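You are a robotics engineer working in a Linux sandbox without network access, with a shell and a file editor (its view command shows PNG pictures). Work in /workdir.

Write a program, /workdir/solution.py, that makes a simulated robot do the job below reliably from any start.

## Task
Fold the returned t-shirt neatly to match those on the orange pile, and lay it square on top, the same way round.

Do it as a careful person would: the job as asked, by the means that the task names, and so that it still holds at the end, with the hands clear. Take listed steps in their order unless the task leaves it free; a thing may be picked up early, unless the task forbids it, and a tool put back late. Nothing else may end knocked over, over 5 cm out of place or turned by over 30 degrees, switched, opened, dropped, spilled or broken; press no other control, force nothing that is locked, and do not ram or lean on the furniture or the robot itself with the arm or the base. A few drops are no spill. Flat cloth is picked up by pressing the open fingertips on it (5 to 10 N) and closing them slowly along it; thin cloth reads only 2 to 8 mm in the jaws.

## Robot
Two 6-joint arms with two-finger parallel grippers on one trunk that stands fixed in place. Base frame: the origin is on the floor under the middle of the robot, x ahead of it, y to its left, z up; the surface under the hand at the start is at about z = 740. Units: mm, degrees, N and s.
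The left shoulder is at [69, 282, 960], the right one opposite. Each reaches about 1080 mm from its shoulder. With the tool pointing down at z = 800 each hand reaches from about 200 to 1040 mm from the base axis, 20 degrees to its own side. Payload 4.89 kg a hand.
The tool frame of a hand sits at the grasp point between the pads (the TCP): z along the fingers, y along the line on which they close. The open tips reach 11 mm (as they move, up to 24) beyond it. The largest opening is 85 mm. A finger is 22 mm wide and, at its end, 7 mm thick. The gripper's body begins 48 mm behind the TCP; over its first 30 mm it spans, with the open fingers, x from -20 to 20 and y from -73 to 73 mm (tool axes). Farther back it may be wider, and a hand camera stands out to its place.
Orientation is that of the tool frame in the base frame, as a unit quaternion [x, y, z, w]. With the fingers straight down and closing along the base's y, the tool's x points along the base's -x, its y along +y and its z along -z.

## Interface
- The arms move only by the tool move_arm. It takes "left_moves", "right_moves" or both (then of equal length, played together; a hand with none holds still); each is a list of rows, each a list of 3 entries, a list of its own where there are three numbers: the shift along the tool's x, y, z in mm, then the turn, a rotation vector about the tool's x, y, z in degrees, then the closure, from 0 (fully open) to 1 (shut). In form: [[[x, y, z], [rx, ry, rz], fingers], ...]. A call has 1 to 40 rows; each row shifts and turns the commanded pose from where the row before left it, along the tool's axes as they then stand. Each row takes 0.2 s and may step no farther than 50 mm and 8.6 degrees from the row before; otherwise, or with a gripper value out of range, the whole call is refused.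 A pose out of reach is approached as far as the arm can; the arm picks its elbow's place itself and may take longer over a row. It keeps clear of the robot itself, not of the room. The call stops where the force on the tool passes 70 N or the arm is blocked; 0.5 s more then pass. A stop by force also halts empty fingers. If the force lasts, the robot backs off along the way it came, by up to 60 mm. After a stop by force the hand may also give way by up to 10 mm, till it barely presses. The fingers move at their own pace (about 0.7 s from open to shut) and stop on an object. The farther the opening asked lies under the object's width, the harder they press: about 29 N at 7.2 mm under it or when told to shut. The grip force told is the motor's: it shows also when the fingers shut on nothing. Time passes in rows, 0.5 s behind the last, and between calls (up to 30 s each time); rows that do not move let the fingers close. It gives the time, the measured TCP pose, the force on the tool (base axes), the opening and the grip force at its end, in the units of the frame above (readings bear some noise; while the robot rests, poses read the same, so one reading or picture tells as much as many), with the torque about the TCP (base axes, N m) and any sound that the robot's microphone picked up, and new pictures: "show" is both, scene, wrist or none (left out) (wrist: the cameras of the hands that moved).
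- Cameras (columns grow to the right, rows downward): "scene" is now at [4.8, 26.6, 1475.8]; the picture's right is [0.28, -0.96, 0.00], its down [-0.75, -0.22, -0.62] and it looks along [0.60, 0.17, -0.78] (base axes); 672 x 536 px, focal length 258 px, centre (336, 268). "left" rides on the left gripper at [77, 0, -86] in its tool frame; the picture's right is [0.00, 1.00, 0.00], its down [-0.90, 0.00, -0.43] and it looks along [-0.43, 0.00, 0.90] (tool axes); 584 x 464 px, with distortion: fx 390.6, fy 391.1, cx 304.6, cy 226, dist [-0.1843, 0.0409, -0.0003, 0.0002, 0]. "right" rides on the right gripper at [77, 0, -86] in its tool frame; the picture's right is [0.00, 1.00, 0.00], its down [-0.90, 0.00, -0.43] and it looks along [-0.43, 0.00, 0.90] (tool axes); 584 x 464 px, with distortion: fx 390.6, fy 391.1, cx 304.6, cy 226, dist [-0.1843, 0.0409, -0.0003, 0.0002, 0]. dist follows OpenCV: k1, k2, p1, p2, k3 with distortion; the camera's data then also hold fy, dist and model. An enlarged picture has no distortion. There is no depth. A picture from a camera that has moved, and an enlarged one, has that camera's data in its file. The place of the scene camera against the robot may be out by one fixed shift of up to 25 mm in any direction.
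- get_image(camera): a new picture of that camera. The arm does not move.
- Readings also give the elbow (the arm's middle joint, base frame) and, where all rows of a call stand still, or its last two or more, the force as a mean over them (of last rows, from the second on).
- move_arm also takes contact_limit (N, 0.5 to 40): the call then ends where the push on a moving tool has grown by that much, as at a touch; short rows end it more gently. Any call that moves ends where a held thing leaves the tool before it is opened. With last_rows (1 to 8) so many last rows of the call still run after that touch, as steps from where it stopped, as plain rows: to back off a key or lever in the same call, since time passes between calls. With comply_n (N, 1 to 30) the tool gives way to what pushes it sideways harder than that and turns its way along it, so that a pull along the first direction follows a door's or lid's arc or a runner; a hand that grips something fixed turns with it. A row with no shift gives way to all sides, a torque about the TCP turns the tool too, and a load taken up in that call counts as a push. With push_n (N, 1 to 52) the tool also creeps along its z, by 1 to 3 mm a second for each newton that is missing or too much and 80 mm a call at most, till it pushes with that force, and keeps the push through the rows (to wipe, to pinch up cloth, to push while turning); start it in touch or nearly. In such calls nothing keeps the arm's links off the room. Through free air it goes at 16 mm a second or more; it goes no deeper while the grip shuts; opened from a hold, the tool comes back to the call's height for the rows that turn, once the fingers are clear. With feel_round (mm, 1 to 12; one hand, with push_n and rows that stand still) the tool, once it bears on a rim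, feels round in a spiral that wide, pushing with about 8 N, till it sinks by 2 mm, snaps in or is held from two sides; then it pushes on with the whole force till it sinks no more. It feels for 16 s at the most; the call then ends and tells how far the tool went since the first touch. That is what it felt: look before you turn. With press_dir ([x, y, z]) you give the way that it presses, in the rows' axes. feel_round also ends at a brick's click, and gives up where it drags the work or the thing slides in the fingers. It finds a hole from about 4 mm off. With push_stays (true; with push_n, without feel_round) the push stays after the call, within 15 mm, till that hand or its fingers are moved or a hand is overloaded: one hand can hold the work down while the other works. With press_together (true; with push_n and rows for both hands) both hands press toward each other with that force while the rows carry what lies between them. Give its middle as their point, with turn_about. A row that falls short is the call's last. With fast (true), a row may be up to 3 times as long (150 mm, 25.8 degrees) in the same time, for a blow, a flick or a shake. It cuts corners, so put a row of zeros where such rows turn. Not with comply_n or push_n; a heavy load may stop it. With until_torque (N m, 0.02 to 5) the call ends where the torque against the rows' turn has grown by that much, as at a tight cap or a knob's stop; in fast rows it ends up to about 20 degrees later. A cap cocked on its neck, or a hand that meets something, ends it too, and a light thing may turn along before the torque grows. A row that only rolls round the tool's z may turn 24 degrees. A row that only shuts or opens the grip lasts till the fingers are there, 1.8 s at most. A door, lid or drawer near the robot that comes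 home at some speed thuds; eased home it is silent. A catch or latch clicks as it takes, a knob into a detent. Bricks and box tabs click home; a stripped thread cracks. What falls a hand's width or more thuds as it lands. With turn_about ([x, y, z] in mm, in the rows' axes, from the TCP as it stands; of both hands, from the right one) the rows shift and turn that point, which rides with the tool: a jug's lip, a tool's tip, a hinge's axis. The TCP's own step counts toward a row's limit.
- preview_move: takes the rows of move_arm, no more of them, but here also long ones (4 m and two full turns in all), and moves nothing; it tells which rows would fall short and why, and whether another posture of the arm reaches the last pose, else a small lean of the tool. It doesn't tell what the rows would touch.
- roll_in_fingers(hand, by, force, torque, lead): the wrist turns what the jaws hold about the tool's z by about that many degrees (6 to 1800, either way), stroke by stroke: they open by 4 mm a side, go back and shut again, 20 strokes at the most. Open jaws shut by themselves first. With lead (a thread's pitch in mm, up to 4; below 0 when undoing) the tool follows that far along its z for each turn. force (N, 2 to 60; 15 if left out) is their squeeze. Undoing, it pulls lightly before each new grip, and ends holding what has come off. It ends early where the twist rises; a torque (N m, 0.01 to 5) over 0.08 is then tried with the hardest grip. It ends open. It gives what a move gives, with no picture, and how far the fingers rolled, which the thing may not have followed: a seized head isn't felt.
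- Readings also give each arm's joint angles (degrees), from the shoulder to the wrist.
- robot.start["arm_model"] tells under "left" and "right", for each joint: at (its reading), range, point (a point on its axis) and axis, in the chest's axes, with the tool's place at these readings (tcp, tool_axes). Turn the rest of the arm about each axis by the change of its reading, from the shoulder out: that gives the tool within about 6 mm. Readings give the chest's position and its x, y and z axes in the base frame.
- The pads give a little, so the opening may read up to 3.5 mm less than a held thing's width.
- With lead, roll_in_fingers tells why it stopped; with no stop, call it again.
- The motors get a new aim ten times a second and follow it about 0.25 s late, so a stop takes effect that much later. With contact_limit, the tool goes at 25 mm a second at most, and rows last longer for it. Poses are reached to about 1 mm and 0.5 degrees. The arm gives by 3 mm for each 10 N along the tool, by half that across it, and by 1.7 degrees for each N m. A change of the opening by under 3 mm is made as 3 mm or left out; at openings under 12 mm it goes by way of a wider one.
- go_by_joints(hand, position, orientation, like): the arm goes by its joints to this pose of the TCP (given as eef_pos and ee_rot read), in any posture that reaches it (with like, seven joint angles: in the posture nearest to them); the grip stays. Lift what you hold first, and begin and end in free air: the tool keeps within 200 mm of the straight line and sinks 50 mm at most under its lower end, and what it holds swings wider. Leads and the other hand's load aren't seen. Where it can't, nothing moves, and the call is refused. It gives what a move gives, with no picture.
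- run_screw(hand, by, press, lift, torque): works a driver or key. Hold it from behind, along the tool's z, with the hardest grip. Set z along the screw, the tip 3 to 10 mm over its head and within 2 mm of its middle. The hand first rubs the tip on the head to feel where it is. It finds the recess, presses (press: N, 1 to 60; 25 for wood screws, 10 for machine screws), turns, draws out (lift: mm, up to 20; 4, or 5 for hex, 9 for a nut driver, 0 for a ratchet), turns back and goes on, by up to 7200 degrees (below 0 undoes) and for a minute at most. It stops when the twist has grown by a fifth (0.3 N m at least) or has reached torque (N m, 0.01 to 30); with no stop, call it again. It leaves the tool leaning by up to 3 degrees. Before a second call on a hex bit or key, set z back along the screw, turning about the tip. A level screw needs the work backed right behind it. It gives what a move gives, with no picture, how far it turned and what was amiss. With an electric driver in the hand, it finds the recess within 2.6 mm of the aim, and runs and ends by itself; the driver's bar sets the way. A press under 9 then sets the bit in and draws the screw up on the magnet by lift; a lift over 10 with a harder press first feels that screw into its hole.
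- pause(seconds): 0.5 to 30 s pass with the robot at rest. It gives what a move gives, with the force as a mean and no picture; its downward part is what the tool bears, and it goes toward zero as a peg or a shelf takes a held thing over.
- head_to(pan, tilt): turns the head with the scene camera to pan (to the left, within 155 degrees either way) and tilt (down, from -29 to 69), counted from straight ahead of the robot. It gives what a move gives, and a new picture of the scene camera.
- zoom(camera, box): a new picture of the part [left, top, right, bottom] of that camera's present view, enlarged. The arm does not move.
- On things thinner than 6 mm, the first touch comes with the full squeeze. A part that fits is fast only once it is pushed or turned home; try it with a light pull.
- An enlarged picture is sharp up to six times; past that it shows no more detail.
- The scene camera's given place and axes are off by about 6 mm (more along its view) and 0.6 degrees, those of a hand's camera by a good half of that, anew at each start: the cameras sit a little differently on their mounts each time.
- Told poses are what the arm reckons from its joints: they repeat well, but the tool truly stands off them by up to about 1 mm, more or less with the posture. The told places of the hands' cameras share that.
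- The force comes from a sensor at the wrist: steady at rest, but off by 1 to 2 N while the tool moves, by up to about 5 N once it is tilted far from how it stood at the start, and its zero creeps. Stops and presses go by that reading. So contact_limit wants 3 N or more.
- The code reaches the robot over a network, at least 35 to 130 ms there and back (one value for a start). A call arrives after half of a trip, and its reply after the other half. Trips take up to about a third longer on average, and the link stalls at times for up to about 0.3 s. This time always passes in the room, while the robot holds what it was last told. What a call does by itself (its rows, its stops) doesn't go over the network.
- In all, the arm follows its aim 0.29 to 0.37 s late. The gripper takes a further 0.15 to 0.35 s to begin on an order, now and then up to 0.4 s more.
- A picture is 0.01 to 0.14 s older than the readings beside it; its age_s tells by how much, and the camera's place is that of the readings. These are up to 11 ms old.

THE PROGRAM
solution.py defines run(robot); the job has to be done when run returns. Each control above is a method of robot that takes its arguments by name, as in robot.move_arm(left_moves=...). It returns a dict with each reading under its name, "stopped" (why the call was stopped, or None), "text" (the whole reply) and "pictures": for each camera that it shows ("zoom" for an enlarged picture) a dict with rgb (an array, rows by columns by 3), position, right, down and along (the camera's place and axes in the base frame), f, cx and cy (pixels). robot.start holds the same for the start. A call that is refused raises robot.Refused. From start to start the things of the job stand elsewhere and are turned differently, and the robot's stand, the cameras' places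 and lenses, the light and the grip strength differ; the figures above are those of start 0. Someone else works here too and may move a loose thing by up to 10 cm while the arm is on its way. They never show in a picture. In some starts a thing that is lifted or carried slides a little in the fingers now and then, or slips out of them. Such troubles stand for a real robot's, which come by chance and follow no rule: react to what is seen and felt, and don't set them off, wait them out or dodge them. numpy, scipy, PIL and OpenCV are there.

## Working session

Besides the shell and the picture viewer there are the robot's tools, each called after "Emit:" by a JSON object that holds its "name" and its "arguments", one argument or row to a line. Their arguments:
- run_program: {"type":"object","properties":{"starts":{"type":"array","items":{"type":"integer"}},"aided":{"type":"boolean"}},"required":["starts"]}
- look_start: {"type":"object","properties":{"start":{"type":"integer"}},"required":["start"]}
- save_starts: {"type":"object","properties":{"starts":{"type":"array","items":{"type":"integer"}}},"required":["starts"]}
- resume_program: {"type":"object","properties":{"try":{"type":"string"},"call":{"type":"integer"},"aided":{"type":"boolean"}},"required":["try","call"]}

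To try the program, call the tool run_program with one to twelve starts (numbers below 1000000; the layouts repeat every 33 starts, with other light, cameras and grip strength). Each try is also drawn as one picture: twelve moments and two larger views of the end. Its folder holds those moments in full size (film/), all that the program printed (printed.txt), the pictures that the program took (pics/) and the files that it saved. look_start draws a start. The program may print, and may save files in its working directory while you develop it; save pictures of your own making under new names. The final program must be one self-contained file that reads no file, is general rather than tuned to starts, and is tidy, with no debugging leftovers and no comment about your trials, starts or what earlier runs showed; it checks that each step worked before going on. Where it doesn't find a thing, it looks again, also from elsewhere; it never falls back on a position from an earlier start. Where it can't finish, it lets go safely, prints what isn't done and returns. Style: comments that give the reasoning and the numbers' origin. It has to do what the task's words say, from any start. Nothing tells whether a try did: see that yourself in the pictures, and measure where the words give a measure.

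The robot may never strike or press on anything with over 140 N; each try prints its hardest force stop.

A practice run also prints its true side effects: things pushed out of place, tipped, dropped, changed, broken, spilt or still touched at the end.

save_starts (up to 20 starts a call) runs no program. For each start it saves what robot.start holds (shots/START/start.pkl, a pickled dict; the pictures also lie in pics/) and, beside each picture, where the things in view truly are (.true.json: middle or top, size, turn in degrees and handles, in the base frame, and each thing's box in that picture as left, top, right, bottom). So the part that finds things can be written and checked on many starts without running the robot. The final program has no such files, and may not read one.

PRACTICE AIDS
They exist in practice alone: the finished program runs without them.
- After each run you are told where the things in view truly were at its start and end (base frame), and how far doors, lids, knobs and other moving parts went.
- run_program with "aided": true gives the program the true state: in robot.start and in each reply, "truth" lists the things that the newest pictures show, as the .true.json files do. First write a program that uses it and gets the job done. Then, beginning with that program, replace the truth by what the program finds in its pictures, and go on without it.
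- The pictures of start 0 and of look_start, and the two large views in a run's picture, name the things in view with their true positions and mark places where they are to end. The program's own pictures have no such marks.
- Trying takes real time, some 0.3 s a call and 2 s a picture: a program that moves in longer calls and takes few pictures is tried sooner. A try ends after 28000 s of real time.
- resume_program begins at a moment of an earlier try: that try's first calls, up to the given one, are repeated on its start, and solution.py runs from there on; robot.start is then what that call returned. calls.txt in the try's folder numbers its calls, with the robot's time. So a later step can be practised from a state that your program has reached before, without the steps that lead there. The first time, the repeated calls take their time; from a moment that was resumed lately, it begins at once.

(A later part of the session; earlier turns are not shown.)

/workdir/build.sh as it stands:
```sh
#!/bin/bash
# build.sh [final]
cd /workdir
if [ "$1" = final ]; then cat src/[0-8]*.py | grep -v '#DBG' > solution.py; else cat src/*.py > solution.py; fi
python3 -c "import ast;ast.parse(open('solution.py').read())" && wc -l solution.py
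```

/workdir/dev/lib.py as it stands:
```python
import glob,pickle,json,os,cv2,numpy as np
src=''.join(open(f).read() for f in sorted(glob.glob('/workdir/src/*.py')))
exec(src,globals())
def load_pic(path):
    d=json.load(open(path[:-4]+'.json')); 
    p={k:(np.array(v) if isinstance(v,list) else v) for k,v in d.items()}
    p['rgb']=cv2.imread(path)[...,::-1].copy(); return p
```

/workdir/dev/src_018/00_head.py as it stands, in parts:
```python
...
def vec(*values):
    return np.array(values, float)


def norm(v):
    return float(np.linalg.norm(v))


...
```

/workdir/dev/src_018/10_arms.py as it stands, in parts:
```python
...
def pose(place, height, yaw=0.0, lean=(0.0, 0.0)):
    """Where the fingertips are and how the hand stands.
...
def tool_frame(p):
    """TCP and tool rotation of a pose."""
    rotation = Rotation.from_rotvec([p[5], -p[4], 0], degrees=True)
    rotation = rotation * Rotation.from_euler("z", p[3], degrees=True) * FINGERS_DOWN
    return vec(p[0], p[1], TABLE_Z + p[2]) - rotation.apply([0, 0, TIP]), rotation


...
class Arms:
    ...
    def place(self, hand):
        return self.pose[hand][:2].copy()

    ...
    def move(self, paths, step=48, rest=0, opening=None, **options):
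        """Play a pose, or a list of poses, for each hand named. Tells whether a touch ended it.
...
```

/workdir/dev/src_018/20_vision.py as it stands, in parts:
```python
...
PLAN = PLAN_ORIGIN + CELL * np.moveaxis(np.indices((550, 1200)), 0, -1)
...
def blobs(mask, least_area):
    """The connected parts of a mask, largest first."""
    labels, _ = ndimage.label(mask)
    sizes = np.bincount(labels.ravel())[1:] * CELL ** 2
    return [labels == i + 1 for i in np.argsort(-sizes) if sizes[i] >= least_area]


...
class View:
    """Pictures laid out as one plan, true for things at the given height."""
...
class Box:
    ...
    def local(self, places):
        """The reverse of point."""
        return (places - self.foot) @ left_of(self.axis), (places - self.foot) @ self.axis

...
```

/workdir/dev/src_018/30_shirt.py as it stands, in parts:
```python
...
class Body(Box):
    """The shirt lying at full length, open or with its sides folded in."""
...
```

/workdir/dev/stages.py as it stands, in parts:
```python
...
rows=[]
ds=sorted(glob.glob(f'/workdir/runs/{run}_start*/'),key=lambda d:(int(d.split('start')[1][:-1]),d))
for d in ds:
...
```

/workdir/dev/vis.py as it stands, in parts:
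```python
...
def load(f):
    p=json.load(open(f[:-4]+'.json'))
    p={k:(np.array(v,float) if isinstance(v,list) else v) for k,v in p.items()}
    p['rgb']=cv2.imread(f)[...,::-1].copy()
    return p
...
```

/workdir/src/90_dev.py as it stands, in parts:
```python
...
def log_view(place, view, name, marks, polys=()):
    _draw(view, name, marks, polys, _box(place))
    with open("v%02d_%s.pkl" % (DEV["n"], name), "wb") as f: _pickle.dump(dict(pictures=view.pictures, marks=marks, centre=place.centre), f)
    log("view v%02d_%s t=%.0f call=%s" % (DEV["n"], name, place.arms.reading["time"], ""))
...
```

View /workdir/out/a.png

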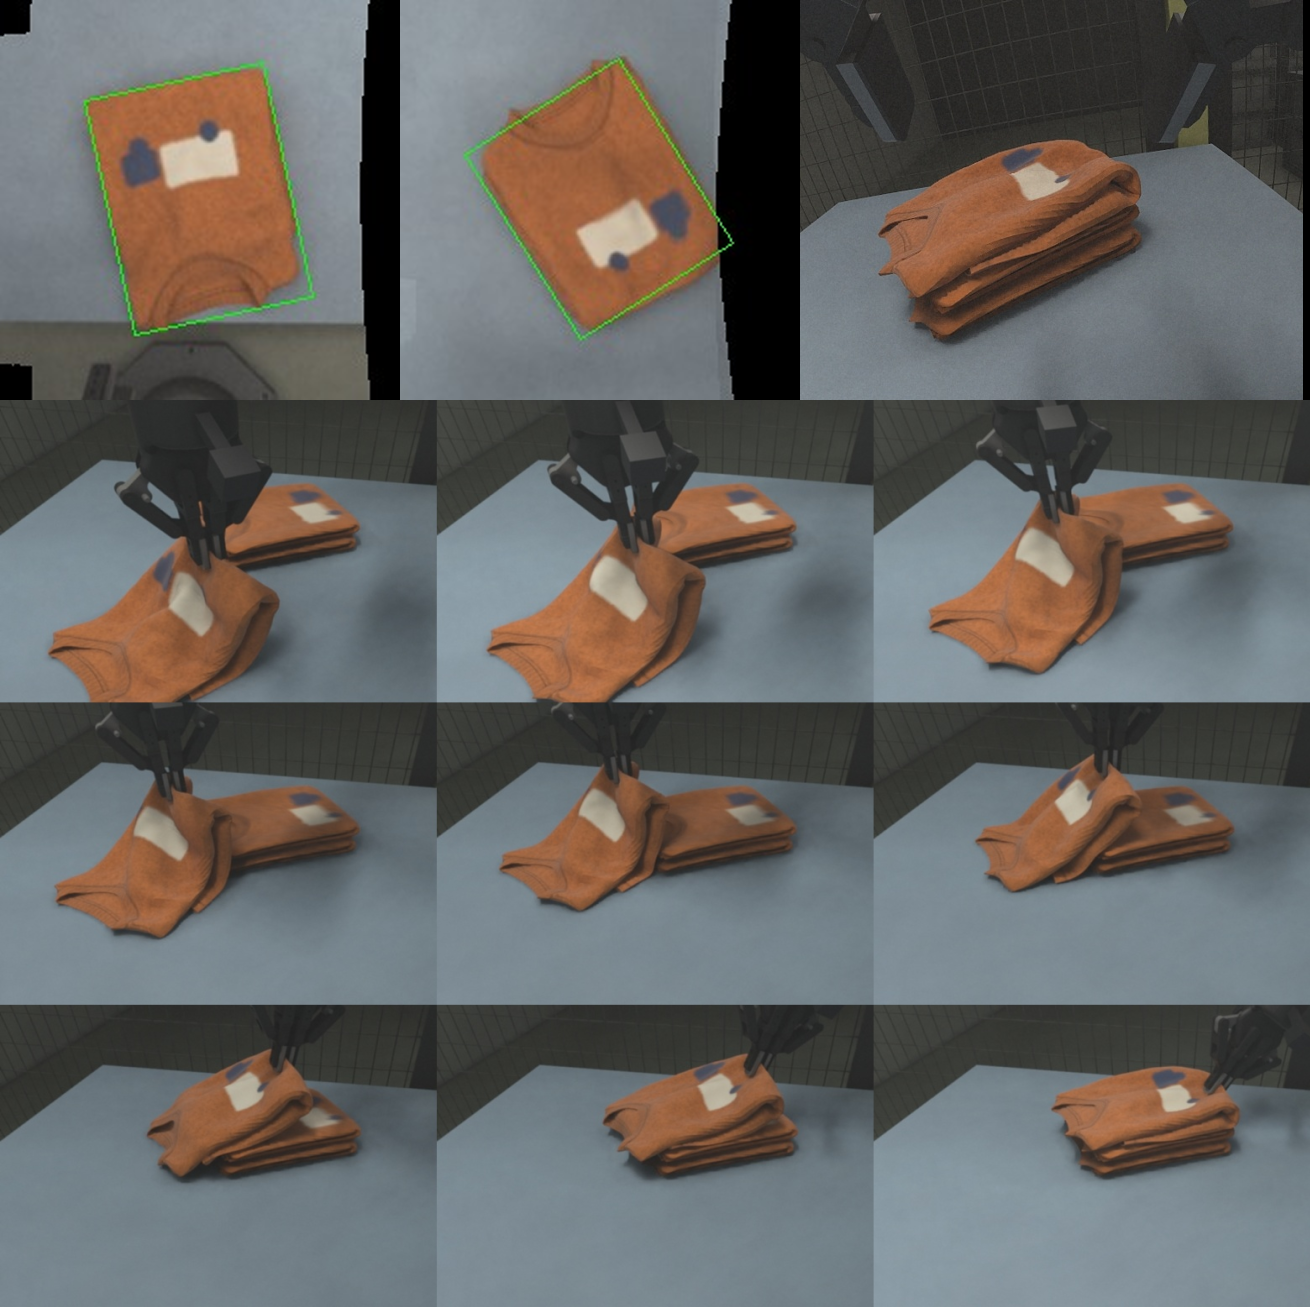

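```bash
cd /workdir
grep -h -E "SETBACK|STOP" runs/01[4-8]*/log.txt | sed -E 's/t=[0-9.]+//; s/row [0-9]+//' | cut -c1-110 | sort | uniq -c | sort -rn
cat > dev/sides.py <<'P'
import sys; sys.path.insert(0,'/workdir/dev')
from lib import *
import builtins
def log(*a): pass
import lib; lib.log=log
run=sys.argv[1]
for d in sorted(glob.glob(f'/workdir/runs/{run}_start*/'),key=lambda d:int(d.split('start')[1][:-1])):
    fs=sorted(glob.glob(d+'v*.pkl')); names=[f.split('_')[-1][:-4] for f in fs]
    if 'strip' not in names: continue
    i=len(names)-1-names[::-1].index('strip')
    out=d.split('/')[-2][9:].rjust(3)
    for f in fs[i-2:i+1]:
        D=pickle.load(open(f,'rb')); v=View(D['pictures'],8)
        c=min(blobs(v.cloth,30000),key=lambda b:norm(PLAN[b].mean(0)-D['centre']))
        b=Body(c,vec(1,0)); ac,up=b.local(PLAN[c]); n=b.local(b.neck.mean(0))[0]
        if f is fs[i-2]:
            out+=' flat neck %4.0f tips %4.0f %4.0f'%(n,ac.max(),ac.min())
            hem=[up[abs(ac-a)<8].min() for a in (110,-110)]; out+=' hemskew %4.1f'%np.degrees((hem[0]-hem[1])/220)
        elif f is fs[i-1]:
            out+=' | half L'+''.join('%5.0f'%(ac[abs(up-u)<6].max()-n) for u in (30,200,300,370))+' R%5.0f'%(ac[abs(up-30)<6].min()-n)
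        else:
            out+=' | strip L'+''.join('%5.0f'%(ac[abs(up-u)<6].max()-n) for u in (30,200,300,370))+' R'+''.join('%5.0f'%(ac[abs(up-u)<6].min()-n) for u in (30,200,300,370))
            out+=' neckup %4.0f'%(b.local(b.neck[0])[1]-b.local(b.neck[1])[1])
    print(out)
P
python3 dev/sides.py 018; python3 dev/sides.py 015
```

```text
      9 SETBACK the hem corners did not come free
      4 SETBACK a place is out of reach
      3 SETBACK a move was cut short: a hand fell short of its aim
      2 SETBACK the shirt is not in view
      2 SETBACK no cloth where an end of the shirt should be
      1 STOP  stopped in  (left hand): the held thing left the tool; the commanded pose is now the measured one
      1 SETBACK the second fold does not lie true
      1 SETBACK the open shirt does not lie true
  1 flat neck    6 tips  202 -196 hemskew -4.6 | half L   83   83   79   79 R -169 | strip L   94   92   86   87 R  -85  -82  -80  -83 neckup    7
  2 flat neck    5 tips  252 -223 hemskew  1.0 | half L   76   79   81   83 R -162 | strip L   81   83   83   85 R  -93  -93  -91  -94 neckup    2
  3 flat neck   -2 tips  192 -196 hemskew  4.1 | half L   83   90   85   84 R -153 | strip L   83   89   86   86 R  -88  -92  -91  -95 neckup   12
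  7 flat neck    2 tips  194 -208 hemskew  5.4 | half L   83   88   88   84 R -148 | strip L   84   89   90   89 R  -80  -84  -85  -90 neckup   17
 10 flat neck    3 tips  228 -245 hemskew  3.7 | half L   76   83   84   81 R -154 | strip L   77   82   82   78 R  -91  -96  -96 -102 neckup    3
 11 flat neck   11 tips  198 -202 hemskew -2.4 | half L   88   94   89   86 R -160 | strip L   98  102   97   92 R  -77  -80  -86  -94 neckup   11
 14 flat neck   -5 tips  230 -246 hemskew  6.5 | half L   75   81   77   76 R -153 | strip L   85   88   83   79 R  -84  -89  -90  -93 neckup   11
 17 flat neck    6 tips  250 -230 hemskew  0.6 | half L   84   87   86   85 R -159 | strip L   89   91   89   87 R  -81  -82  -80  -81 neckup    4
 19 flat neck    5 tips  193 -189 hemskew  3.9 | half L   78   81   81   85 R -158 | strip L   83   82   84   84 R  -92  -94  -90  -87 neckup   10
 24 flat neck    7 tips  240 -196 hemskew  4.2 | half L   87   96   94   93 R -155 | strip L   99  104  100   97 R  -77  -81  -81  -83 neckup   16
 27 flat neck    6 tips  224 -218 hemskew  3.0 | half L   75   81   85   89 R -161 | strip L   85   87   89   90 R  -85  -85  -88  -90 neckup   10
  0 flat neck    5 tips  190 -178 hemskew -2.9 | half L   77   80   80   81 R -154 | strip L   85   84   84   84 R  -76  -75  -72  -74 neckup   -7
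  1 flat neck    5 tips  190 -217 hemskew -0.7 | half L   79   84   78   79 R -158 | strip L   85   90   85   82 R  -63  -70  -73  -77 neckup   11
  2 flat neck   -1 tips  201 -195 hemskew  2.2 | half L   77   82   80   79 R -149 | strip L   89   91   86   87 R  -61  -63  -60  -60 neckup    3
  4 flat neck   -6 tips  229 -241 hemskew -0.9 | half L   81   91   89   87 R -141 | strip L   79   90   88   86 R  -71  -79  -80  -80 neckup    1
  9 flat neck   -2 tips  188 -209 hemskew  4.7 | half L   75   80   76   74 R -151 | strip L   66   69   73   74 R  -80  -83  -81  -82 neckup    6
 10 flat neck    2 tips  199 -240 hemskew  2.7 | half L   74   78   81   81 R -154 | strip L   81   79   83   83 R  -77  -77  -77  -77 neckup   -0
 12 flat neck    3 tips  243 -203 hemskew -0.5 | half L   78   83   82   83 R -156 | strip L   81   79   81   84 R  -79  -79  -75  -75 neckup    3
 14 flat neck  -10 tips  174 -221 hemskew  5.8 | half L   81   84   79   77 R -149 | strip L   73   78   77   78 R  -76  -80  -80  -83 neckup    7
 17 flat neck    7 tips  197 -220 hemskew  1.4 | half L   88   95   93   91 R -150 | strip L   86   96   96   96 R  -69  -77  -78  -83 neckup   12
 22 flat neck  -10 tips  194 -210 hemskew  1.7 | half L   82   84   80   79 R -146 | strip L   85   85   81   79 R  -68  -70  -71  -77 neckup    7
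 27 flat neck   21 tips  233 -231 hemskew -4.1 | half L   52   66   75   81 R -169 | strip L   79   81   86   90 R  -83  -85  -84  -85 neckup    1
 30 flat neck   -4 tips  218 -198 hemskew -0.2 | half L   85   91   91   88 R -151 | strip L   89   94   94   89 R  -67  -72  -74  -77 neckup    7
```

```bash
cd /workdir; grep -B3 -A3 "t=173.5" runs/018_start9/calls_log.txt | cut -c1-260; cat > src/95_opt.py <<'P'
OPTIONS = {"from": "018"}
def resumed(place):
    a = place.arms
    first = True
    for h in ("right",):
      for yaw in (-90, 90):
        for y in (0, -100, -250, -420, -600, -750):
            out = []
            for L in (0, 20, 35, 50):
                a.move({h: pose((600, y), 300, yaw), "left": pose((500, 500), 330, -90)}) if L == 0 else None
                xs = np.arange(600, 205, -10)
                tcp, rot = a.aim[h]; rows = []
                for x in xs:
                    t, r = tool_frame(pose((x, y), 70, yaw, (L, 0)))
                    rows.append([rot.inv().apply(t - tcp).tolist(), (rot.inv() * r).as_rotvec(degrees=True).tolist(), 0.5])
                    tcp, rot = t, r
                res = place.robot.preview_move(right_moves=rows)
                if first: log(res.keys(), res["text"]); first = False
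                m = re.search(r"row (\d+)(.{0,70})", res["text"])
                out.append((L, int(xs[int(m[1]) - 1]) if m else None, m[2][-45:] if m and L in (0, 50) else ""))
            log(yaw, y, out)
P
./build.sh
```

```text
t=167.8 real=1148 l [443, -332, 1, -1, 0, 0] miss 3.3 F[0.1, -0.4, 5.5] open 2.5 gf 43 | r [747, -366, 1, -1, 0, 0] miss 4.6 F[0.2, 1.4, 7.3] open 3.6 gf 43 | 
t=170.7 real=1217 l [441, -472, 12, -1, 1, 35] miss 1.3 F[1.8, -1.1, 0.3] open 2.5 gf 43 | r [744, -506, 12, -1, 1, 35] miss 2.9 F[-2.1, 1.3, 2.8] open 3.6 gf 42 | 
t=172.4 real=1241 l [441, -472, 12, -1, 1, 35] miss 2.2 F[1.5, -1.4, 0.2] open 36.5 gf 0 | r [744, -506, 12, -1, 1, 35] miss 2.5 F[-1.1, 1.0, 5.2] open 36.9 gf 0 | 
t=173.5 real=1252 l [440, -518, 78, -1, 1, 35] miss 28.4 F[0.6, -1.5, 0.2] open 36.5 gf 0 | r [743, -552, 78, -1, 1, 35] miss 29.3 F[-1.8, 0.5, 1.9] open 36.9 gf 0 | left hand out of reach, approached as far as the arm can: row 2 (row 2: the arm would meet the
t=175.4 real=1254 l [440, -501, 53, -1, 24, -13] miss 0.1 F[0.6, -1.6, 0.3] open 84.7 gf 0 | 
t=176.3 real=1256 l [520, 253, 330, -90, 0, 0] miss 804.1 F[0.8, -1.5, 0.3] open 84.7 gf 0 | left hand out of reach, approached as far as the arm can: row 1 (row 1: the arm would meet the other arm; short by 42.0 mm and 0.0 degrees)
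1328 solution.py
```

Emit:
{"name": "resume_program", "arguments": {
  "try": "018_start19",
  "call": 1,
  "aided": true
}}

```text
start 19: the program ran to its end; ended at 32 s after 60 calls; force stops 0; side effects: none; picture: runs/028_start19/film.png
truly, at the start (base frame, mm): returned t-shirt middle [573.0, -41.0, 762.0], its own corners (two of the hem, then the upper outer ends) [[527.0, -38.0, 741.0], [572.0, -57.0, 762.0], [470.0, -10.0, 743.0], [571.0, -122.0, 741.0]], the middle of its top edge [636.0, 69.0, 744.0], 24% lying open; folded orange t-shirt middle [504.0, -644.0, 771.0], turned -121.0 degrees; folded orange t-shirt middle [512.0, -641.0, 750.0], turned -124.0 degrees
truly, at the end (base frame, mm): returned t-shirt middle [573.0, -41.0, 762.0], its own corners (two of the hem, then the upper outer ends) [[527.0, -38.0, 741.0], [572.0, -57.0, 762.0], [470.0, -10.0, 743.0], [571.0, -122.0, 741.0]], the middle of its top edge [636.0, 69.0, 744.0], 24% lying open; folded orange t-shirt middle [504.0, -644.0, 771.0], turned -121.0 degrees; folded orange t-shirt middle [512.0, -641.0, 750.0], turned -124.0 degrees
```

```bash
cd /workdir; cat runs/028_start19/log.txt | cut -c1-600
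```

```text
dict_keys(['stopped', 'text', 'every row is in reach', 'truth', 'pictures']) every row is in reach
-90 0 [(0, None, ''), (20, None, ''), (35, 220, ''), (50, 260, " 35: the arm would meet the robot's body; sho")]
-90 -100 [(0, None, ''), (20, None, ''), (35, 220, ''), (50, 260, " 35: the arm would meet the robot's body; sho")]
-90 -250 [(0, 220, "ld meet the robot's body; short by 13.0 mm an"), (20, 350, ''), (35, 410, ''), (50, 430, ' 25, 26, 27, 28, 29, 30, 31, 32, 33, 34, 35, ')]
-90 -420 [(0, 290, ' 39, 40 (row 32: the arm would meet the robot'), (20, 410, ''), (35, 480, ''), (50, 510, ' 17, 18, 19, 20, 21, 22, 23, 24, 25, 26, 27, ')]
-90 -600 [(0, 210, "eet the robot's body; short by 13.0 mm and 0."), (20, 330, ''), (35, 410, ''), (50, 470, ' 21, 22, 23, 24, 25, 26, 27, 28, 29, 30, 31, ')]
-90 -750 [(0, None, ''), (20, None, ''), (35, None, ''), (50, None, '')]
90 0 [(0, None, ''), (20, None, ''), (35, 220, ''), (50, 260, " 35: the arm would meet the robot's body; sho")]
90 -100 [(0, None, ''), (20, None, ''), (35, 220, ''), (50, 260, " 35: the arm would meet the robot's body; sho")]
90 -250 [(0, 220, "ld meet the robot's body; short by 12.0 mm an"), (20, 350, ''), (35, 410, ''), (50, 430, ' 25, 26, 27, 28, 29, 30, 31, 32, 33, 34, 35, ')]
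90 -420 [(0, 290, ' 39, 40 (row 32: the arm would meet the robot'), (20, 410, ''), (35, 480, ''), (50, 510, ' 17, 18, 19, 20, 21, 22, 23, 24, 25, 26, 27, ')]
90 -600 [(0, 210, "eet the robot's body; short by 13.0 mm and 0."), (20, 330, ''), (35, 410, ''), (50, 470, ' 21, 22, 23, 24, 25, 26, 27, 28, 29, 30, 31, ')]
90 -750 [(0, 210, 'end (1 is at the shoulder); short by 9.0 mm a'), (20, 300, ''), (35, 360, ''), (50, 400, ' 28, 29, 30, 31, 32, 33, 34, 35, 36, 37, 38, ')]
```

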